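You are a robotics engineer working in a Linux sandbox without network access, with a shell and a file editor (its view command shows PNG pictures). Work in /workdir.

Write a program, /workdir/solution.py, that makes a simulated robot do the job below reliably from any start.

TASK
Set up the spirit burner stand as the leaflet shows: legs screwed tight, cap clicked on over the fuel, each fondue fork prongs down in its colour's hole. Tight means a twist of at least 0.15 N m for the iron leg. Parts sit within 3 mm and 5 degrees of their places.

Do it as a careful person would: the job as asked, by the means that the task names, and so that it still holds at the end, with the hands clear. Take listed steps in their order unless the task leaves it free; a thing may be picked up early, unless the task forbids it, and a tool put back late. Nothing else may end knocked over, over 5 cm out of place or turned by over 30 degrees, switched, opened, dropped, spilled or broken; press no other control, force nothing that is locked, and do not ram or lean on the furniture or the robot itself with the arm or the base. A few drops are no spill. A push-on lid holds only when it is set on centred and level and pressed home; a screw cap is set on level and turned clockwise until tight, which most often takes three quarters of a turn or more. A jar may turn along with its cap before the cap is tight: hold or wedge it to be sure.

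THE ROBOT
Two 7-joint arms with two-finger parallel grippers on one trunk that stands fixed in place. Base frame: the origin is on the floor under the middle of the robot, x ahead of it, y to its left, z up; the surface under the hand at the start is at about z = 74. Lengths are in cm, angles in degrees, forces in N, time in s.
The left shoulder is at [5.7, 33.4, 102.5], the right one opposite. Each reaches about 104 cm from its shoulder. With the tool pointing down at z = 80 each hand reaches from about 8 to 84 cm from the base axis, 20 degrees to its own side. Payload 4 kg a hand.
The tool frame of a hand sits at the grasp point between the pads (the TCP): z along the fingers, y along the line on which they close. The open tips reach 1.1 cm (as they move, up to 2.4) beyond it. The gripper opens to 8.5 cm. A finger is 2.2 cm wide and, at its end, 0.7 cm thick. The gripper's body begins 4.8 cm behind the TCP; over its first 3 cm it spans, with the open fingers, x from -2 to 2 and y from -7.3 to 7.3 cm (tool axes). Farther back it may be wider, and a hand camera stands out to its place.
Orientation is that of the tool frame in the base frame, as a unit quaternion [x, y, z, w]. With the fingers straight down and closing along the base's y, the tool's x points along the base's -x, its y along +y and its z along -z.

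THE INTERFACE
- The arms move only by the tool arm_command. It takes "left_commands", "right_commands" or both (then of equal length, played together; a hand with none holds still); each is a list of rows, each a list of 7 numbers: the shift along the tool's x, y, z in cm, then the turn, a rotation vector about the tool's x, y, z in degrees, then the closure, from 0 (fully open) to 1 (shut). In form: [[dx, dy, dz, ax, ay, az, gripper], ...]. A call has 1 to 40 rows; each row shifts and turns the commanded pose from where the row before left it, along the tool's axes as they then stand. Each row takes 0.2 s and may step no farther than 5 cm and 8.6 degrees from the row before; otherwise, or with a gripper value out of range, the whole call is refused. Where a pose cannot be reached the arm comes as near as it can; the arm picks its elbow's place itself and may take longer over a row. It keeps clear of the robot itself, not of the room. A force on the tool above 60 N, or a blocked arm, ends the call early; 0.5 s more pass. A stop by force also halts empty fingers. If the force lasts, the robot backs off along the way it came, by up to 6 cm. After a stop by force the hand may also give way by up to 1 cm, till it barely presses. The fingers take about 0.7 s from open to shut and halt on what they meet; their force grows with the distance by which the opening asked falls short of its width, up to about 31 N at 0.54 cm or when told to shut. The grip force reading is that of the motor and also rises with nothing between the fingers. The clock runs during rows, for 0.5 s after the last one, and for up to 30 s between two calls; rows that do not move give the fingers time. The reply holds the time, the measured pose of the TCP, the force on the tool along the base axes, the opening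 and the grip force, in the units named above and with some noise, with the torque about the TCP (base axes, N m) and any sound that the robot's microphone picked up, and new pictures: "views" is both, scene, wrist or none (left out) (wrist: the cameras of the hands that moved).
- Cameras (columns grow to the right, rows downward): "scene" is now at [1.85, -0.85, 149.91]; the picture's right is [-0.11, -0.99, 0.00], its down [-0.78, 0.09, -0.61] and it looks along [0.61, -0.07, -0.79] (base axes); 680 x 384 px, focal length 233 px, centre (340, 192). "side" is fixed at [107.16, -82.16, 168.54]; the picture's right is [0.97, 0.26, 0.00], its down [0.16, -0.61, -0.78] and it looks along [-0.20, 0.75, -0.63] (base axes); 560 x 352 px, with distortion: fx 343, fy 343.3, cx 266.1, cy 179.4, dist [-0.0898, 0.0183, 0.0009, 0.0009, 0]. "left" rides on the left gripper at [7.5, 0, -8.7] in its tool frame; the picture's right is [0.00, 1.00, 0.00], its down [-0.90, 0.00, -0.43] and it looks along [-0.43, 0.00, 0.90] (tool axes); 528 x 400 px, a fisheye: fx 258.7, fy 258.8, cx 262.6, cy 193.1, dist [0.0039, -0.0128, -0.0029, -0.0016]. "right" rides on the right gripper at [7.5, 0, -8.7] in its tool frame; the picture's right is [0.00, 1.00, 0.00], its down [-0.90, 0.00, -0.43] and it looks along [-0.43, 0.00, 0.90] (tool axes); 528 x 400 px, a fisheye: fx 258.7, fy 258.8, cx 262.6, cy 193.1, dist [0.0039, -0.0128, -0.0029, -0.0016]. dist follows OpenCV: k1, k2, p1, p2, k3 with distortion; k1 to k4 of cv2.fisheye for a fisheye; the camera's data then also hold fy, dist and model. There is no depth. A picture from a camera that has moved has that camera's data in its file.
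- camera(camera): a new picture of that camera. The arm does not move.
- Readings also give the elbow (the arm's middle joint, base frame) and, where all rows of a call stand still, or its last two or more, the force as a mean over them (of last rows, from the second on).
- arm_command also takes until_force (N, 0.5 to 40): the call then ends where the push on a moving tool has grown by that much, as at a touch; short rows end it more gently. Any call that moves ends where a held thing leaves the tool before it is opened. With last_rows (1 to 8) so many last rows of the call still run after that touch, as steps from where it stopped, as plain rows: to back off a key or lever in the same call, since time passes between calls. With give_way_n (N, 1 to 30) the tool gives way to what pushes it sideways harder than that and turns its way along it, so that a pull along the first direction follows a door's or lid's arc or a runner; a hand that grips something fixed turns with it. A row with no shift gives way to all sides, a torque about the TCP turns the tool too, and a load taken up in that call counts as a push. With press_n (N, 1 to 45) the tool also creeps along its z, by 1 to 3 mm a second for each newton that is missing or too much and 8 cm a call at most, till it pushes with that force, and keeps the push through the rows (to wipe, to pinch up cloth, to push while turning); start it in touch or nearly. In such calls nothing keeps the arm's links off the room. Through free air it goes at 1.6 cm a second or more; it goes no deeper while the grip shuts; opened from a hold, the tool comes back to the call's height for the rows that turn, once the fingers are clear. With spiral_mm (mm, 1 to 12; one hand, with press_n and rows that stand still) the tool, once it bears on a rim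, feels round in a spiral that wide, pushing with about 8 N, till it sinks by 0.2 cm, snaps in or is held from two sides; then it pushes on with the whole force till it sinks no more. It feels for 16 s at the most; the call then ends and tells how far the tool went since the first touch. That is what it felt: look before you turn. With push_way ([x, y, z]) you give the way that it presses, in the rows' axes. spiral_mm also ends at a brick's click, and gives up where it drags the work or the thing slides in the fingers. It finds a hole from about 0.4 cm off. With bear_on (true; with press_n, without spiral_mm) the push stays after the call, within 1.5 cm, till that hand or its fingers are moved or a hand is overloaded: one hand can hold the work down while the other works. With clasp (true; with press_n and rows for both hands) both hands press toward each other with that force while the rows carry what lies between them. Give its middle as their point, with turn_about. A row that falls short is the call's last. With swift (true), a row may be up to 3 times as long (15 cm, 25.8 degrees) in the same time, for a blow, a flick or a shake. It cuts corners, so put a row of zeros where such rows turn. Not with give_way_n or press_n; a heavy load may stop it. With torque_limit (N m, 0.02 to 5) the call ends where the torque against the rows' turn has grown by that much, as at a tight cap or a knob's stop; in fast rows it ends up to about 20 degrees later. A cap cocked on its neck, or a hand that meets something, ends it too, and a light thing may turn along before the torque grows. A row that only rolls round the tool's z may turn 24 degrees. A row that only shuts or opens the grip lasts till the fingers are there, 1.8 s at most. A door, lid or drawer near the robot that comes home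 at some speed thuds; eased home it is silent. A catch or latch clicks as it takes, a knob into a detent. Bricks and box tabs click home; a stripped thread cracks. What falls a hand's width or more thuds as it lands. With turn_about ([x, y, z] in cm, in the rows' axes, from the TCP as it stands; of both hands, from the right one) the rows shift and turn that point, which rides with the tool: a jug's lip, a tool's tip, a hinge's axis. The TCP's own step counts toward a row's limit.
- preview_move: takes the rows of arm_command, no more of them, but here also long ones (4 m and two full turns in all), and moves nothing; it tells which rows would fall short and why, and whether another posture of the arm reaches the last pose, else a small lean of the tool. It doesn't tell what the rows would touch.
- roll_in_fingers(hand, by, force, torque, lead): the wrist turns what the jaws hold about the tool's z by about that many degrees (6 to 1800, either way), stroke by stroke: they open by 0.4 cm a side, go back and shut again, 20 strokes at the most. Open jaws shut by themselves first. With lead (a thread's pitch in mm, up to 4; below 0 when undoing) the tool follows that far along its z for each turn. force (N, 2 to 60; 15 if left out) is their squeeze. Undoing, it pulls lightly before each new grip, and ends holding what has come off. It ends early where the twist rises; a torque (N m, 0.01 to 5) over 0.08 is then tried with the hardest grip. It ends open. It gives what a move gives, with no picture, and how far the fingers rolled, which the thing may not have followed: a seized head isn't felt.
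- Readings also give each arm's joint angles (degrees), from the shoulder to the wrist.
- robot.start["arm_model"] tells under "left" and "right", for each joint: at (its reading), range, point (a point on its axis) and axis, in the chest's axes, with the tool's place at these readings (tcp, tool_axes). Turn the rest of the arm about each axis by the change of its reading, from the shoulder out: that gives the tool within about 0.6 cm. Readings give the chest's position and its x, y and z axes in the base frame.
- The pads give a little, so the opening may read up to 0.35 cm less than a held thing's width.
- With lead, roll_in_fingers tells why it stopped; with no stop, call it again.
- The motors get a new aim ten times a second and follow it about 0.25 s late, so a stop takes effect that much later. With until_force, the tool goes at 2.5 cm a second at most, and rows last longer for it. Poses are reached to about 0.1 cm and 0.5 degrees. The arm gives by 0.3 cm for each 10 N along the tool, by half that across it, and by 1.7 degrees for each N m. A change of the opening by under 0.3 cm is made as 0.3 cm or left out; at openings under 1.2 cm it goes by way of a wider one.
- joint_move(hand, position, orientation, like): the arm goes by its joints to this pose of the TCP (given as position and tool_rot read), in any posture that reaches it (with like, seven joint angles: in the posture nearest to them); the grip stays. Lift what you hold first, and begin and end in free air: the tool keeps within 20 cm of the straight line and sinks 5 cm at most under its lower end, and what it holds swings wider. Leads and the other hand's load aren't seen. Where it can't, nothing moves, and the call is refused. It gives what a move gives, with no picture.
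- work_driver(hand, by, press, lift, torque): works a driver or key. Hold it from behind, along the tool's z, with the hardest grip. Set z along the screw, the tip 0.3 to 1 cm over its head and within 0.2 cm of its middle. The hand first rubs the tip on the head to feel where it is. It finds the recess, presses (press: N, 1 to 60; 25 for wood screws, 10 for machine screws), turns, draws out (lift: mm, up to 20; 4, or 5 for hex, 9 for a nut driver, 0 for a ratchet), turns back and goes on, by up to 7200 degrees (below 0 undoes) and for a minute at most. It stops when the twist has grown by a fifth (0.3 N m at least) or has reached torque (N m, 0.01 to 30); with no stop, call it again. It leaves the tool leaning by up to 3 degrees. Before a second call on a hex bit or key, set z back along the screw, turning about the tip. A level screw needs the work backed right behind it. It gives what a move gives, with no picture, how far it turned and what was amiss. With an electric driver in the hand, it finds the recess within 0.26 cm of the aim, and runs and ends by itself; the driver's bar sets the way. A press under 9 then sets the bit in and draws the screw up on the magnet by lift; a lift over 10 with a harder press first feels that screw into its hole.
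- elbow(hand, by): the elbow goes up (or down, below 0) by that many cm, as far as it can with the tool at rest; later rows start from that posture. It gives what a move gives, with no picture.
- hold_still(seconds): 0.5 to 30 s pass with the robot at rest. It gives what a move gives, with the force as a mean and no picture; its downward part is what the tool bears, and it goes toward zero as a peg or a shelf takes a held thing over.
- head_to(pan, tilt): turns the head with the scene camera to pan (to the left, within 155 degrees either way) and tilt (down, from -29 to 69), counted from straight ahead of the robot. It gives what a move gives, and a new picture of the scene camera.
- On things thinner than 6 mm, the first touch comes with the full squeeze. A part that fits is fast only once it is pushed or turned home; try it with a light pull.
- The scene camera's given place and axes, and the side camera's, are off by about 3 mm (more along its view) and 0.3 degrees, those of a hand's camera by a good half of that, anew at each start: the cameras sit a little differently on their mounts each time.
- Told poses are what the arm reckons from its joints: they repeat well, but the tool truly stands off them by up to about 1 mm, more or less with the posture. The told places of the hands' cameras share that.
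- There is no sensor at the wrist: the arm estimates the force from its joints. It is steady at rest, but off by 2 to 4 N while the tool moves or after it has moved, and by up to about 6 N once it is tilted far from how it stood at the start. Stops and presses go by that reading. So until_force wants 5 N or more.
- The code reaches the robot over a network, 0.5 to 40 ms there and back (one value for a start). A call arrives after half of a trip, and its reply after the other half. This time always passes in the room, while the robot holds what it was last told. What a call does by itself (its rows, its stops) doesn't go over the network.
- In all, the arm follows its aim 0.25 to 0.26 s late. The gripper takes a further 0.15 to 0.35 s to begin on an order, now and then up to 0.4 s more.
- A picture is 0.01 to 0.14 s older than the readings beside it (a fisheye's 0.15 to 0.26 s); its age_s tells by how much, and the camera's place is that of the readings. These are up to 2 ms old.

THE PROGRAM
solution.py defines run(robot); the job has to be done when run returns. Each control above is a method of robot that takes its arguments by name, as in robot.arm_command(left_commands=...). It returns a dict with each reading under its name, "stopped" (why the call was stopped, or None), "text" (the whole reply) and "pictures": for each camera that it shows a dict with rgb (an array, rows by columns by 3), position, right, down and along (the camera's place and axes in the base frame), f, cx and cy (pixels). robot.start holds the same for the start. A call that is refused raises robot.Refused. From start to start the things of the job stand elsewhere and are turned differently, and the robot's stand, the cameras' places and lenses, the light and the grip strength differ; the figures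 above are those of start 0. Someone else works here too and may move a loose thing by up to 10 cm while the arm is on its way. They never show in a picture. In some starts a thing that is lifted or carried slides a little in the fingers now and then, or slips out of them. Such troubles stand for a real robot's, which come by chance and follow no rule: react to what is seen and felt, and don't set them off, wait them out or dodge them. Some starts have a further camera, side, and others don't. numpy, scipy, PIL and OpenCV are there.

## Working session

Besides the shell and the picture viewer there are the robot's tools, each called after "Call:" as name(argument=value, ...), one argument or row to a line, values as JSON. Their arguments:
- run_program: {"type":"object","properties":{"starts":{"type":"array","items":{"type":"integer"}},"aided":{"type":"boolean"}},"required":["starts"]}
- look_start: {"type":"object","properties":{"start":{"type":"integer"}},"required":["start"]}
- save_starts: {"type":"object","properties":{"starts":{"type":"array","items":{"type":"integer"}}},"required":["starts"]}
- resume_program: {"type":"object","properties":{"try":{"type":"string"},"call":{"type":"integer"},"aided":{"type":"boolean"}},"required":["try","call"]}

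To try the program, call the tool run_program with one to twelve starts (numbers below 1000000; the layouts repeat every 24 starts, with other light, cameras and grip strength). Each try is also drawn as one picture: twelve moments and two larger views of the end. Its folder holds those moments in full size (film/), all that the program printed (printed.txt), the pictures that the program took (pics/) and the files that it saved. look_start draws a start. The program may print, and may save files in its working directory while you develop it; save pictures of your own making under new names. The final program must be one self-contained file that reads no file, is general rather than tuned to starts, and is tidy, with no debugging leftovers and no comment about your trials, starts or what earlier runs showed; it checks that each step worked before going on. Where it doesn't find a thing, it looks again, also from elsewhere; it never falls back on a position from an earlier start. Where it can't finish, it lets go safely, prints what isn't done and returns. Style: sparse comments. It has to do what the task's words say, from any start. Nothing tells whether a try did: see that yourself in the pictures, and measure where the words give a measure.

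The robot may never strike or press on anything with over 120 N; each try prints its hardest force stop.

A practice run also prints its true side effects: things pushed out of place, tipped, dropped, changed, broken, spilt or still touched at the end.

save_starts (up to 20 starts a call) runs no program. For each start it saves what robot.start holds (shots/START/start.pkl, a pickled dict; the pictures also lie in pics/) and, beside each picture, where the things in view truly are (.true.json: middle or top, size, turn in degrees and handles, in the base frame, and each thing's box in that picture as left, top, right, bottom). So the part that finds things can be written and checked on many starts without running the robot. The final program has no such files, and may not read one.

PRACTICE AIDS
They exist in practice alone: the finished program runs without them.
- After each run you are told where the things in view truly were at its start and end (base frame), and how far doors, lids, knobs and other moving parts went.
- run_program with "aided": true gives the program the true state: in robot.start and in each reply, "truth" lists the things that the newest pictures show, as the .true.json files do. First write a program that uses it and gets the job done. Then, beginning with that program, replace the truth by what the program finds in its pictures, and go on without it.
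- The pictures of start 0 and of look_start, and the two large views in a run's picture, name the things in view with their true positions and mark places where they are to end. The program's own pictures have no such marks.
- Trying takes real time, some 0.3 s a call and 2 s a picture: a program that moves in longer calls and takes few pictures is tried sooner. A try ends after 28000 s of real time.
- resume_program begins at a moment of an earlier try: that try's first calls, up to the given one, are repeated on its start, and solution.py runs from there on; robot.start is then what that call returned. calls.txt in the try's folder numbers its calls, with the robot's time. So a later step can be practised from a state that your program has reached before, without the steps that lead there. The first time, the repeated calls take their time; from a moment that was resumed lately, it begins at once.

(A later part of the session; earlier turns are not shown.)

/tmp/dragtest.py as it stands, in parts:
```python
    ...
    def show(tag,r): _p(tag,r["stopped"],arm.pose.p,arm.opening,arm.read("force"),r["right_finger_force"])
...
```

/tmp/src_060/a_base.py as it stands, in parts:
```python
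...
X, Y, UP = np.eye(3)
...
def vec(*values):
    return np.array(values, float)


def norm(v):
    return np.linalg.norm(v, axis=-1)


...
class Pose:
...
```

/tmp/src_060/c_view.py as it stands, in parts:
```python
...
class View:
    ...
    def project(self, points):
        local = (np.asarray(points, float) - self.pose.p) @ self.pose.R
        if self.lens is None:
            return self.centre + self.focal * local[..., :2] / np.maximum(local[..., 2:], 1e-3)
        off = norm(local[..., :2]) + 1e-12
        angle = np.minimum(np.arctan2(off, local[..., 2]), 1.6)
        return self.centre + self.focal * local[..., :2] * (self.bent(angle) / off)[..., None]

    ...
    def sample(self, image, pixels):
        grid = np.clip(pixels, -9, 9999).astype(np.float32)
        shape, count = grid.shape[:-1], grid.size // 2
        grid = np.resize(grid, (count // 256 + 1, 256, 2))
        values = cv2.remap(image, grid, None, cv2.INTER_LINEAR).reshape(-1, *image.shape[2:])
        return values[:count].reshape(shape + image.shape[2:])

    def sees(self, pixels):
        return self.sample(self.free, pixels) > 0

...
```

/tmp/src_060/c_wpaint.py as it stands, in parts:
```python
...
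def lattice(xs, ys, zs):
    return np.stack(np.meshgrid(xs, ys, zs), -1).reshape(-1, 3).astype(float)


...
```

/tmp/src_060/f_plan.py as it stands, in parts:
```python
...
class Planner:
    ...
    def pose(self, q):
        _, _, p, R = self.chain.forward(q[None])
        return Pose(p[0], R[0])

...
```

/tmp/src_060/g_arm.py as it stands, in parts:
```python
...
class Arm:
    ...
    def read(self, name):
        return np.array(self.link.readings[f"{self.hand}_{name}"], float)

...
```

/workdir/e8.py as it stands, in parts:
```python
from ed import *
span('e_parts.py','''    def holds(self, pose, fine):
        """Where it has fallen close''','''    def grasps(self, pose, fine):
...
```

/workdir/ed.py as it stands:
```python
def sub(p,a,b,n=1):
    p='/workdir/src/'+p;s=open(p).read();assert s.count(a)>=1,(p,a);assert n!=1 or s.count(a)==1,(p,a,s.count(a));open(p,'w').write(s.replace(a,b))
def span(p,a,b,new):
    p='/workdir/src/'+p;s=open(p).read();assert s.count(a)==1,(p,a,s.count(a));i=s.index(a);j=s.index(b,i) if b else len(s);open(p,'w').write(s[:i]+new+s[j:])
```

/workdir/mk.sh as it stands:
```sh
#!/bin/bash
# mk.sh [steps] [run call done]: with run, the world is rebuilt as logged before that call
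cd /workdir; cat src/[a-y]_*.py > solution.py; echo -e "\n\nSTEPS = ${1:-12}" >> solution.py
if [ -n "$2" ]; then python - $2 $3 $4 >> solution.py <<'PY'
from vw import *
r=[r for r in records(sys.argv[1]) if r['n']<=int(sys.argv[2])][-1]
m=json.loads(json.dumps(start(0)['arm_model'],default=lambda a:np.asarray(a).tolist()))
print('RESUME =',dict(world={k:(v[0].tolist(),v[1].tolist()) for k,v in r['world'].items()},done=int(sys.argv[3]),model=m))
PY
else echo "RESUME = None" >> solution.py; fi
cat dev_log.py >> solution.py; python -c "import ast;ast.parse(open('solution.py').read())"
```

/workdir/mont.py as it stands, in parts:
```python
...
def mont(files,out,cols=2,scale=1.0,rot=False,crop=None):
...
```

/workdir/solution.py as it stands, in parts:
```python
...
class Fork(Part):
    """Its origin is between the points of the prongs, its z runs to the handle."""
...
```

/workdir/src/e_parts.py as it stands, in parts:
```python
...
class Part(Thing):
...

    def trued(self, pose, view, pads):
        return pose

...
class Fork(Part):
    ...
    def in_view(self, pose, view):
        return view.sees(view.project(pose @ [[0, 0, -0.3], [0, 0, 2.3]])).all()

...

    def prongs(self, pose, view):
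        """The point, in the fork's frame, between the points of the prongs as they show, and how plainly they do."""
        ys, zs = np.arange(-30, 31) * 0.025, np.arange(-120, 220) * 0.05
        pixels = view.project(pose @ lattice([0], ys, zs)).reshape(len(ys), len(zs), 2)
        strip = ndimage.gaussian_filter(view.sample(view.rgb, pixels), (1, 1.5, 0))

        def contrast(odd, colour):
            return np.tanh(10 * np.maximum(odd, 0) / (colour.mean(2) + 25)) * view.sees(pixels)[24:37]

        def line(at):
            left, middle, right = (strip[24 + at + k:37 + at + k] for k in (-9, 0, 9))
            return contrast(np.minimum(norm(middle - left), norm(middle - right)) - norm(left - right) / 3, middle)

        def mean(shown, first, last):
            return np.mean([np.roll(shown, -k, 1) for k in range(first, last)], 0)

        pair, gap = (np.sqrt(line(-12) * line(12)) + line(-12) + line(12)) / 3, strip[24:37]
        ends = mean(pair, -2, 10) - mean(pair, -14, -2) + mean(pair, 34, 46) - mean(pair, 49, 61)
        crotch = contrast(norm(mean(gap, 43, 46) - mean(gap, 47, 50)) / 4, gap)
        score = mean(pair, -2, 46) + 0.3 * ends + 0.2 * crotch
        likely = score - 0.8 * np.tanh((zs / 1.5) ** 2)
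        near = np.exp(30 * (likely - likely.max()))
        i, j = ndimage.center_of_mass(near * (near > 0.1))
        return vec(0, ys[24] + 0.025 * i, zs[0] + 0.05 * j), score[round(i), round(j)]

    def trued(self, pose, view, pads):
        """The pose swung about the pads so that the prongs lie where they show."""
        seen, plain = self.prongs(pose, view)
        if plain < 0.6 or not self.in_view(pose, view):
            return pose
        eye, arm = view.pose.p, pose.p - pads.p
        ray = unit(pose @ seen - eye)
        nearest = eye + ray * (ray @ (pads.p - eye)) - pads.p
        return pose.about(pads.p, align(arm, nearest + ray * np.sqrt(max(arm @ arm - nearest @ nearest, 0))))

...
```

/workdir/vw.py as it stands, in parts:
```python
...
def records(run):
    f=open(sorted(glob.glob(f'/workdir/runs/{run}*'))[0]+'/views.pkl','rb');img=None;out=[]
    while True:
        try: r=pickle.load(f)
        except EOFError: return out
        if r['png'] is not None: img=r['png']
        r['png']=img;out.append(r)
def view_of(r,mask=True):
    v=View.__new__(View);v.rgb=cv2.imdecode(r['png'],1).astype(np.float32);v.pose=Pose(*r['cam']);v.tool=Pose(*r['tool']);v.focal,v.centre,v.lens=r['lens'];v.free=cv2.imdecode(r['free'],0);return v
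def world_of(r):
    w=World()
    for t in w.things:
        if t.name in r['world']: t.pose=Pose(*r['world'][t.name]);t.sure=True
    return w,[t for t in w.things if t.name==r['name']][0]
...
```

View /workdir/v/b.png

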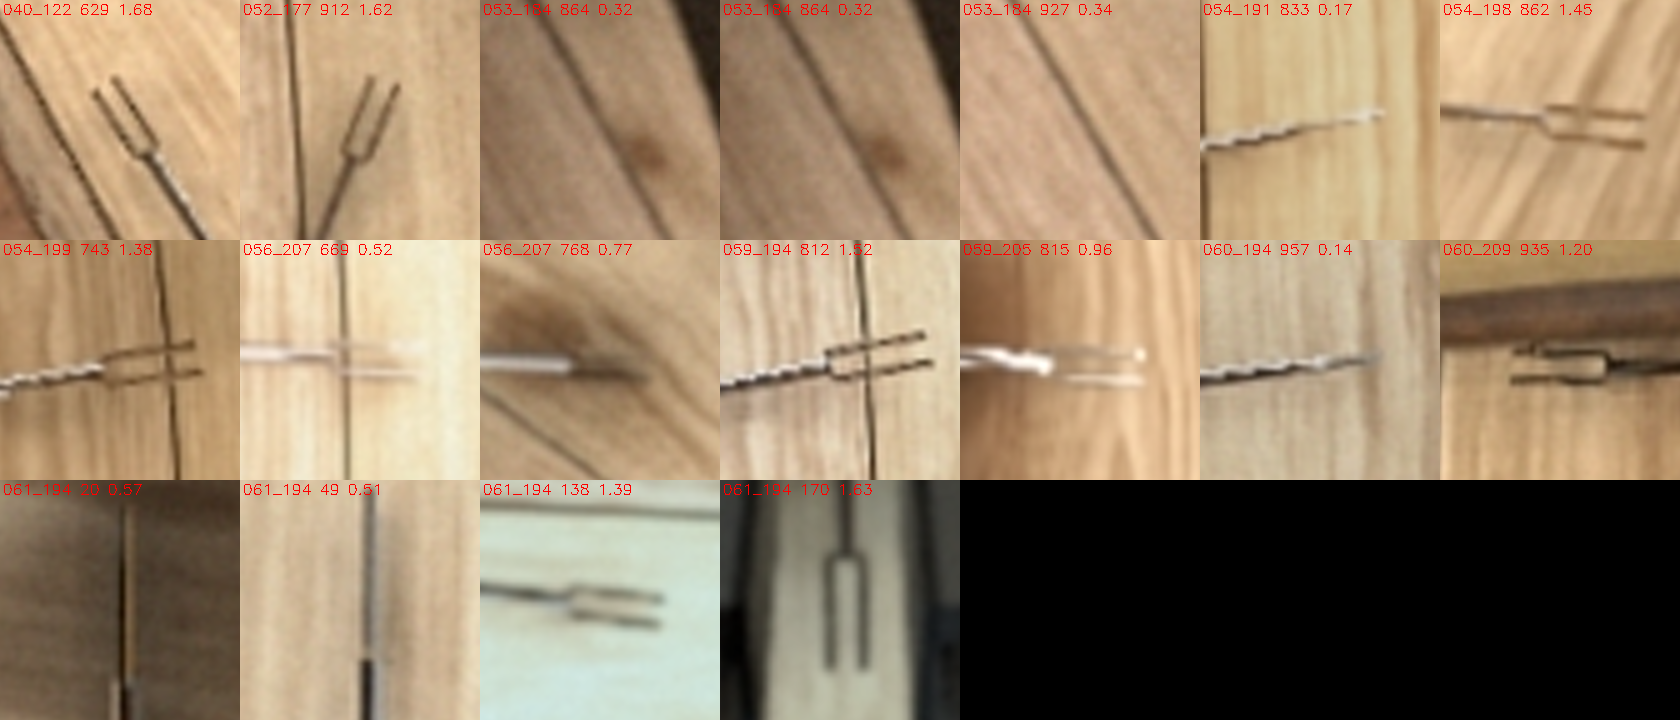

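```bash
cd /workdir && python - <<'E'
from ed import *
sub('e_parts.py','''    def prongs(self, pose, view):
''','''    def prongs(self, pose, view, apart=12):
''')
sub('e_parts.py','''(np.sqrt(line(-12) * line(12)) + line(-12) + line(12)) / 3, strip''','''(np.sqrt(line(-apart) * line(apart)) + line(-apart) + line(apart)) / 3, strip''')
E
cat > t107.py <<'E'
from vw import *
rows=[]
for run in ['054_start191','056_start207','061_start194']+[d[5:] for d in sorted(glob.glob('runs/060_*'))]:
    last={}
    for r in records(run):
        if 'fork' in r['name'] and r['kind']=='fit' and r['n'] not in last: last[r['n']]=r
    out=[]
    for r in last.values():
        v=view_of(r);P=Pose(*r['pose']);w,k=world_of(r)
        if not k.in_view(P,v): continue
        a,b=k.prongs(P,v),k.prongs(P,v,0);rows.append((a[1],b[1]))
        if b[1]>a[1] or a[1]<.8: out.append(f"{r['n']}{r['name'][0]} {a[1]:.2f}/{b[1]:.2f}({b[0][1]:.2f},{b[0][2]:.1f})")
    print(run,len(last),' '.join(out))
E
python t107.py
```

```text
054_start191 9 704r 1.13/1.30(0.00,-0.2) 707r 1.56/1.71(0.01,0.1) 716r 0.94/1.20(-0.03,-0.4)
056_start207 15 610r 1.45/1.46(0.04,-0.0) 796y 1.38/1.67(0.05,-0.1)
061_start194 17 68b 0.76/1.35(0.15,-0.0) 74b 0.58/1.10(0.15,0.7) 77b 0.50/1.17(0.15,0.1) 86b 0.49/1.22(0.15,0.2) 89b 0.62/1.35(0.15,0.3) 98b 0.47/1.03(-0.01,8.0) 101b 0.62/1.60(0.04,8.6) 110b 0.44/1.72(-0.03,8.6) 113b 0.52/1.54(0.02,8.6) 123b 0.29/1.62(-0.05,7.7)
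060_start186 12 639r 0.98/1.25(0.02,0.1) 642r 1.51/1.58(0.02,0.1) 817b 1.47/1.57(0.02,-0.0)
060_start190 12 720b 1.46/1.54(0.07,0.0)
060_start194 16 693r 1.38/1.42(0.03,-0.0) 785y 1.48/1.57(0.07,0.0)
060_start195 12 592y 1.33/1.44(0.04,-0.1) 648g 1.40/1.59(0.02,-0.0) 704b 1.04/1.23(-0.03,-0.1) 707b 1.49/1.51(-0.00,0.1)
060_start199 20 689r 1.00/1.45(0.01,-0.2) 945g 0.75/1.48(-0.03,8.6)
060_start201 20 826g 1.68/1.69(0.12,0.0)
060_start203 12 672y 1.07/1.14(-0.00,-0.1) 724g 1.01/1.21(-0.04,-0.1) 774b 1.22/1.51(-0.00,-0.1)
060_start205 20 669r 1.15/1.16(0.07,-0.0) 672r 1.33/1.44(-0.03,0.1) 846g 0.87/1.40(0.02,-0.1) 934b 1.01/1.57(0.02,0.1)
060_start207 12 632r 1.59/1.63(-0.05,0.0) 687y 1.09/1.43(0.05,-0.0)
060_start209 23 681r 1.30/1.34(0.01,-0.0) 922b 1.01/1.46(-0.10,-0.1) 1001b 0.82/1.11(0.00,0.1) 1004b 1.43/1.59(0.03,0.1)
060_start211 20 702y 0.92/1.35(0.07,0.1) 789g 1.09/1.29(-0.02,-0.4) 792g 1.46/1.61(0.00,0.1) 873b 1.39/1.60(0.13,0.0) 879b 1.07/1.31(-0.04,-0.4) 882b 1.56/1.60(-0.01,0.1)
060_start230 14 705y 1.04/1.23(0.07,-0.1) 708y 1.43/1.44(-0.15,-0.0) 763g 1.14/1.21(0.02,-0.4)
```

```bash
cd /workdir && python - <<'E'
from ed import *
span('e_parts.py','''    def prongs(self, pose, view, apart=12):''','''        eye, arm = view.pose.p, pose.p - pads.p''','''    def prongs(self, pose, view):
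        """The point, in the fork's frame, between the points of the prongs as they show, and how plainly they do.

        Where they do not, as when one hides the other, the line of the steel tells how far aside they are.
        """
        ys, zs = np.arange(-30, 31) * 0.025, np.arange(-120, 220) * 0.05
        pixels = view.project(pose @ lattice([0], ys, zs)).reshape(len(ys), len(zs), 2)
        strip = ndimage.gaussian_filter(view.sample(view.rgb, pixels), (1, 1.5, 0))

        def contrast(odd, colour):
            return np.tanh(10 * np.maximum(odd, 0) / (colour.mean(2) + 25)) * view.sees(pixels[30])

        def mean(shown, first, last):
            return np.mean([np.roll(shown, -k, 1) for k in range(first, last)], 0)

        def peak(likely):
            near = np.exp(30 * (likely - likely.max()))
            return ndimage.center_of_mass(near * (near > 0.1))

        left, middle, right, gap = strip[:-18], strip[9:-9], strip[18:], strip[24:37]
        lines = contrast(np.minimum(norm(middle - left), norm(middle - right)) - norm(left - right) / 3, middle)
        pair = (np.sqrt(lines[3:16] * lines[27:40]) + lines[3:16] + lines[27:40]) / 3
        ends = mean(pair, -2, 10) - mean(pair, -14, -2) + mean(pair, 34, 46) - mean(pair, 49, 61)
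        crotch = contrast(norm(mean(gap, 43, 46) - mean(gap, 47, 50)) / 4, gap)
        score = mean(pair, -2, 46) + 0.3 * ends + 0.2 * crotch
        i, j = peak(score - 0.8 * np.tanh((zs / 1.5) ** 2))
        plain, steel = score[round(i), round(j)], lines[:, (zs > 0) & (zs < 6)].mean(1)
        if plain > 0.9:
            return vec(0, ys[24] + 0.025 * i, zs[0] + 0.05 * j), plain
        return Y * (ys[9] + 0.025 * peak(steel)[0]) * (steel.max() > 0.5), plain

    def trued(self, pose, view, pads):
        """The pose swung about the pads so that the prongs lie where they show."""
        if not self.in_view(pose, view):
            return pose
        seen, _ = self.prongs(pose, view)
''')
E
sed -n '/    def trued(self, pose, view, pads):\n        """The/,+1p' src/e_parts.py; grep -n "def sees" -A8 src/c_view.py
cat > t107.py <<'E'
from vw import *
import inspect
src=open('src/e_parts.py').read();i=src.index('    def prongs');j=src.index('    def trued(self, pose, view, pads):\n        """')
import textwrap
exec(textwrap.dedent(src[i:j]).replace('def prongs','def steelonly').replace('plain > 0.9','False').replace('(steel.max() > 0.5), plain','1, steel.max()'))
rows=[];ims=[]
for run in ['054_start191','056_start207','061_start194']+[d[5:] for d in sorted(glob.glob('runs/060_*'))]:
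    last={}
    for r in records(run):
        if 'fork' in r['name'] and r['kind']=='fit' and r['n'] not in last: last[r['n']]=r
    out=[]
    for r in last.values():
        v=view_of(r);P=Pose(*r['pose']);w,k=world_of(r)
        if not k.in_view(P,v): continue
        a,b=k.prongs(P,v),steelonly(k,P,v)
        if a[1]>.9: rows.append((b[0][1]-a[0][1],b[1]))
        else:
            out.append(f"{r['n']}{r['name'][0]} {a[1]:.2f}/{b[1]:.2f}({b[0][1]:.2f})")
            pads=Pose(P@(15.8*UP),P.R);Q=k.trued(k.trued(P,v,pads),v,pads)
            c=v.project(P@(2*UP)[None])[0];ims.append(cv2.resize(show(v,[P@lattice([0],[0],np.arange(0,6,.5)),Q@lattice([0],[0],np.arange(0,6,.5))],6,1.0,crop=(c,24)),(288,288)))
    if out: print(run,len(last),' '.join(out))
rows=np.array(rows);print(len(rows),np.percentile(np.abs(rows[:,0]),[50,90,99,100]),np.percentile(rows[:,1],[0,5,50]));mont(ims,'v/b.png',7)
E
python t107.py
```

```text
64:    def sees(self, pixels):
65-        return self.sample(self.free, pixels) > 0
66-
67-    def contrast(self, edges, shifts):
68-        """How much the colours differ across each edge, from 0 to 1, for each of the shifts."""
69-        pixels = [self.project(edges[:, :3] + side * edges[:, 6:9] + shifts[:, None]) for side in (-0.16, 0.16)]
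70-        inside, outside = (self.sample(self.rgb, side) for side in pixels)
71-        step = np.tanh(8 * norm(inside - outside) / ((inside + outside).mean(-1) + 50))
72-        return np.where(self.sees(pixels[0]) & self.sees(pixels[1]), step, 0.3)
054_start191 9 700r 0.84/0.81(0.01)
061_start194 17 68b 0.76/0.95(0.01) 74b 0.58/0.69(0.18) 77b 0.50/0.75(0.14) 86b 0.49/0.73(0.11) 89b 0.62/0.77(0.14) 98b 0.47/0.64(0.20) 101b 0.62/0.70(0.25) 110b 0.44/0.64(0.20) 113b 0.52/0.60(0.21) 123b 0.29/0.75(0.16)
060_start199 20 945g 0.75/0.77(0.14)
060_start205 20 846g 0.87/0.79(0.01)
060_start209 23 1001b 0.82/0.91(0.05)
163 [0.019 0.082 0.242 0.267] [0.542 0.708 0.929]
```

View /workdir/v/b.png

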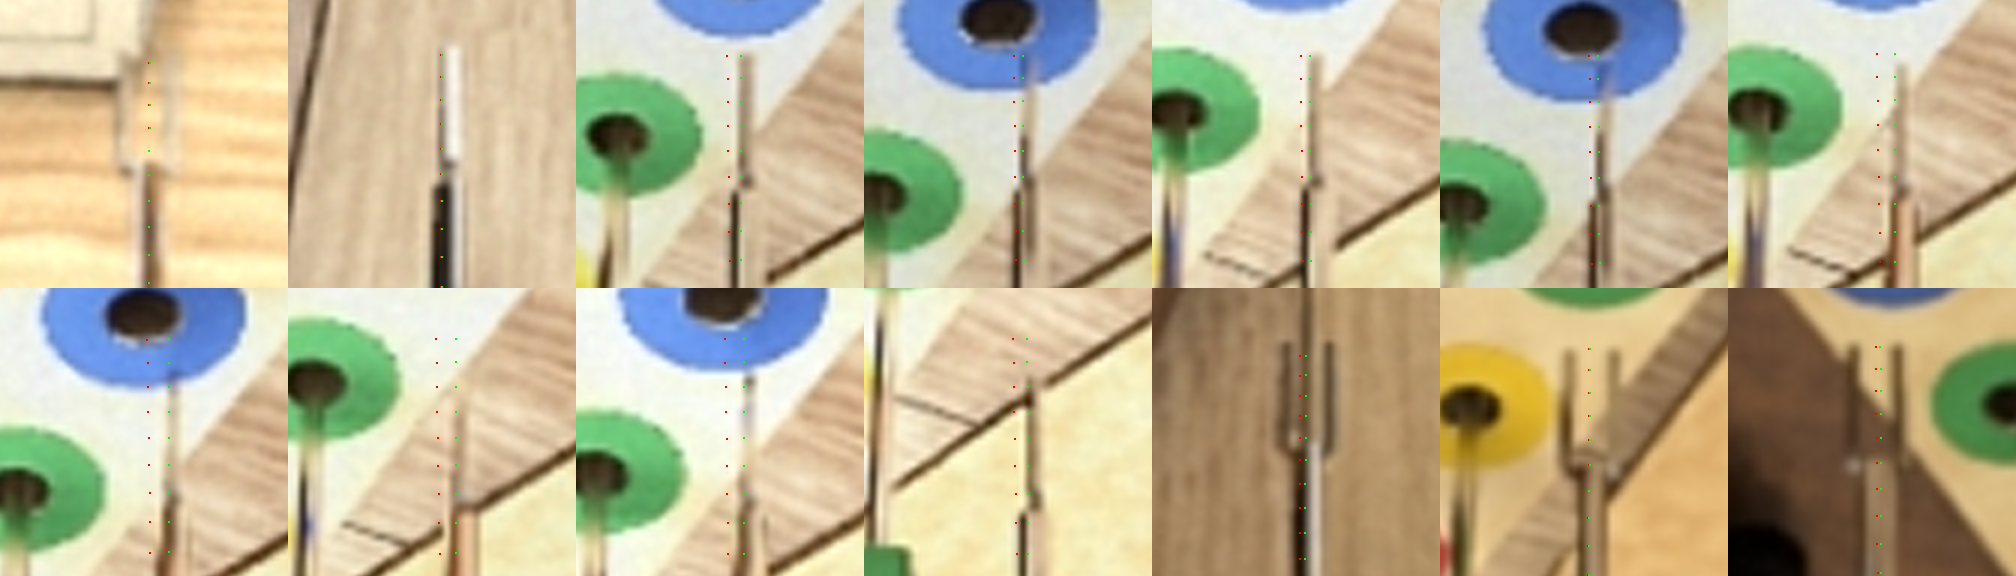

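```bash
cd /workdir && ./mk.sh 12 060_start194 957 11; cat >> solution.py <<'E'
_fi = Fork.__init__
def _fi2(self, c): _fi(self, c); self.has_fallen = True
Fork.__init__ = _fi2
_fh = Fork.holds
def _fh2(self, pose, fine): return [h for h in _fh(self, pose, fine) if h.width > 1]
Fork.holds = _fh2
E
```

```text
(no output)
```

Call:
resume_program(
  try="060_start194",
  call=957,
  aided=true,
)

```text
start 194: the program ran to its end; ended at 1896 s after 126 calls; force stops 0; side effects: none; picture: runs/062_start194/film.png
truly, at the start (base frame, cm): fondue board middle [63.4, -2.4, 77.5], turned 91.0 degrees; burner cup middle [47.5, 2.6, 75.2], turned 8.0 degrees; fuel tin middle [44.1, 24.4, 75.4], turned -71.0 degrees; pot ring middle [76.3, -35.3, 74.7], turned 75.0 degrees; small caquelon middle [50.1, -42.6, 77.4], turned 84.0 degrees; red dipping fork middle [68.5, 18.2, 76.1], turned 73.0 degrees; yellow dipping fork middle [69.7, 22.2, 76.1], turned 73.0 degrees; green dipping fork middle [70.9, 26.2, 76.1], turned 73.0 degrees; blue dipping fork middle [72.1, 30.2, 76.1], turned 73.0 degrees; iron leg middle [78.1, -2.0, 75.3], turned -111.0 degrees; iron leg middle [82.0, -17.2, 75.3], turned -144.0 degrees; iron leg middle [69.1, -21.6, 75.3], turned 144.0 degrees; burner cap middle [57.2, 41.7, 75.1], turned -89.0 degrees; leaflet middle [32.6, -2.9, 87.3], turned 90.0 degrees
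truly, at the end (base frame, cm): fondue board middle [63.3, -2.4, 77.5], turned 90.0 degrees; pot ring middle [63.3, -6.2, 85.3], turned 90.0 degrees; small caquelon middle [66.1, -8.6, 88.9], turned -40.0 degrees; red dipping fork middle [69.9, 8.7, 87.0], turned 120.0 degrees; yellow dipping fork middle [65.8, 8.7, 87.0], turned 120.0 degrees; green dipping fork middle [61.8, 8.7, 87.0], turned 120.0 degrees; blue dipping fork middle [57.6, 8.5, 87.0], turned 30.0 degrees; iron leg middle [66.5, -0.6, 80.7], turned -117.0 degrees; iron leg middle [66.6, -11.7, 80.7], turned -98.0 degrees; iron leg middle [57.0, -6.2, 80.7], turned -69.0 degrees; burner cap middle [63.4, -6.1, 78.5], turned -112.0 degrees
1748 s: the blue fork is not where it was
end 1896 s, cpu 12 s, calls 126
```

```bash
cd /workdir && grep -v "hand 0\.[0-5]" runs/062_start194/log.txt | cut -c1-150 | head -70
```

```text
[1734s c13] leaflet 0.65 [42.04 -2.85] 0
[1735s c15] leaflet 0.64 [42.   -2.85] 0
[1735s c15] survey unsure: [] missing: []
[1735s c15] grasp blue fork left cost 11.2 tilt 23 to [49.   -4.   74.55]
[1744s c20]   locate blue fork True 0.84/134 at [63.33 13.83 74.55] by [ 0.05  0.01 -0.  ] 0.1deg
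[1748s c23]   locate blue fork False 0.47/130 at [63.56 13.83 74.55] by [ 0.23  0.   -0.  ] 0.3deg
[1748s c23] !! 1748 s: the blue fork is not where it was
[1758s c29] leaflet 0.65 [42.02 -2.85] 0
[1758s c29] survey unsure: [('blue fork', [63.0, 14.0])] missing: []
[1764s c34]   locate blue fork True 1.00/153 at [63.31 13.82 74.55] by [-0.03 -0.01  0.  ] 0.1deg
[1764s c34] grasp blue fork left cost 11.4 tilt 23 to [49.   -4.   74.55]
[1774s c39]   locate blue fork True 0.78/134 at [63.35 13.84 74.55] by [ 0.05  0.02 -0.  ] 0.1deg
[1778s c42]   locate blue fork True 0.68/130 at [63.36 13.82 74.55] by [ 0.01 -0.02 -0.  ] 0.1deg
[1782s c45]   locate blue fork False 0.35/106 at [63.41 13.86 74.55] by [ 0.04  0.04 -0.  ] 0.1deg
[1787s c50]   grasped 1.16
[1808s c65]   LOWERED blue fork -0.02 off [ 0.08 -0.04] F [-2.5 -3.  -0.8]
[1812s c69]   locate blue fork False 0.41/132 at [48.97 13.49 74.55] by [-0.03 -0.01 -0.  ] 1.7deg
[1820s c74]   locate blue fork True 0.92/153 at [48.87 13.5  74.55] by [-0.13  0.    0.  ] 2.6deg
[1820s c74] grasp blue fork left cost 3.8 tilt 45 to [57.11  8.24 76.05]
[1834s c80]   locate blue fork True 1.00/153 at [48.93 13.42 74.55] by [ 0.06 -0.08 -0.  ] 0.5deg
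[1838s c83]   locate blue fork True 1.00/129 at [48.97 13.48 74.55] by [ 0.04  0.05 -0.  ] 0.1deg
[1841s c86]   locate blue fork True 1.00/103 at [48.97 13.5  74.55] by [ 0.    0.02 -0.  ] 0.1deg
[1845s c91]   grasped 1.07
[1848s c94]     fit blue fork hand 0.95/63 [ 0.02 -0.15  0.  ] 0.1deg
[1858s c101]     fit blue fork hand 0.79/53 [ 0.   -0.    0.01] 0.0deg
[1858s c101]     fit blue fork hand 0.83/53 [-0.    0.01  0.01] 0.1deg
[1858s c101]     fit board aim 1.00/117 [-0.01 -0.06 -0.  ] 0.0deg
[1860s c104]     fit blue fork hand 0.81/53 [ 0. -0. -0.] 0.0deg
[1860s c104]     fit blue fork hand 0.79/53 [ 0. -0. -0.] 0.0deg
[1860s c104]     fit board aim 0.97/239 [ 0.01  0.01 -0.  ] 0.0deg
[1873s c110]   LOWERED blue fork -0.01 off [ 0.01 -0.1 ] F [-4.3 -4.  -0.8]
[1888s c121]   locate blue fork True 0.80/144 at [57.74  8.45 93.55] by [0.62 0.17 0.  ] 13.4deg
[1888s c121] DONE blue fork [14.56  5.96  2.06] -60.0 lean 2.0
[1890s c124]   locate blue fork True 0.76/144 at [57.73  8.4  93.55] by [0.64 0.16 0.  ] 11.3deg
[1890s c124] DONE blue fork [14.57  5.98  2.06] -60.0 lean 2.1
[1890s c124]   locate blue fork True 0.76/144 at [57.73  8.4  93.55] by [0.64 0.16 0.  ] 11.3deg
[1890s c124] DONE blue fork [14.57  5.98  2.06] -60.0 lean 2.1
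[1890s c124]   locate blue fork True 0.76/144 at [57.73  8.4  93.55] by [0.63 0.16 0.  ] 11.2deg
[1890s c124] DONE blue fork [14.57  5.98  2.06] -60.0 lean 2.0
```

```bash
cd /workdir && cp -r src /tmp/src_062 && ./mk.sh 12 && awk 'length>120' src/*.py; du -sh runs; df -h /workdir | tail -1; cat t20.py
```

```text
14G	runs
/dev/vda        252G   17G   65G  21% /
from vw import *
for d in sorted(glob.glob(f'runs/{sys.argv[1]}_*')):
    R=records(d[5:]+'/../'+d[5:]) if False else None
    f=open(d+'/views.pkl','rb');last={}
    while True:
        try: r=pickle.load(f)
        except EOFError: break
        for t in r['truth'] or []: last[t['name']]=t
    print(d[5:],[(n.split()[0],t['tilt']) for n,t in last.items() if 'dipping' in n or 'caq' in n or 'ring' in n])
print(last['red dipping fork'])
```

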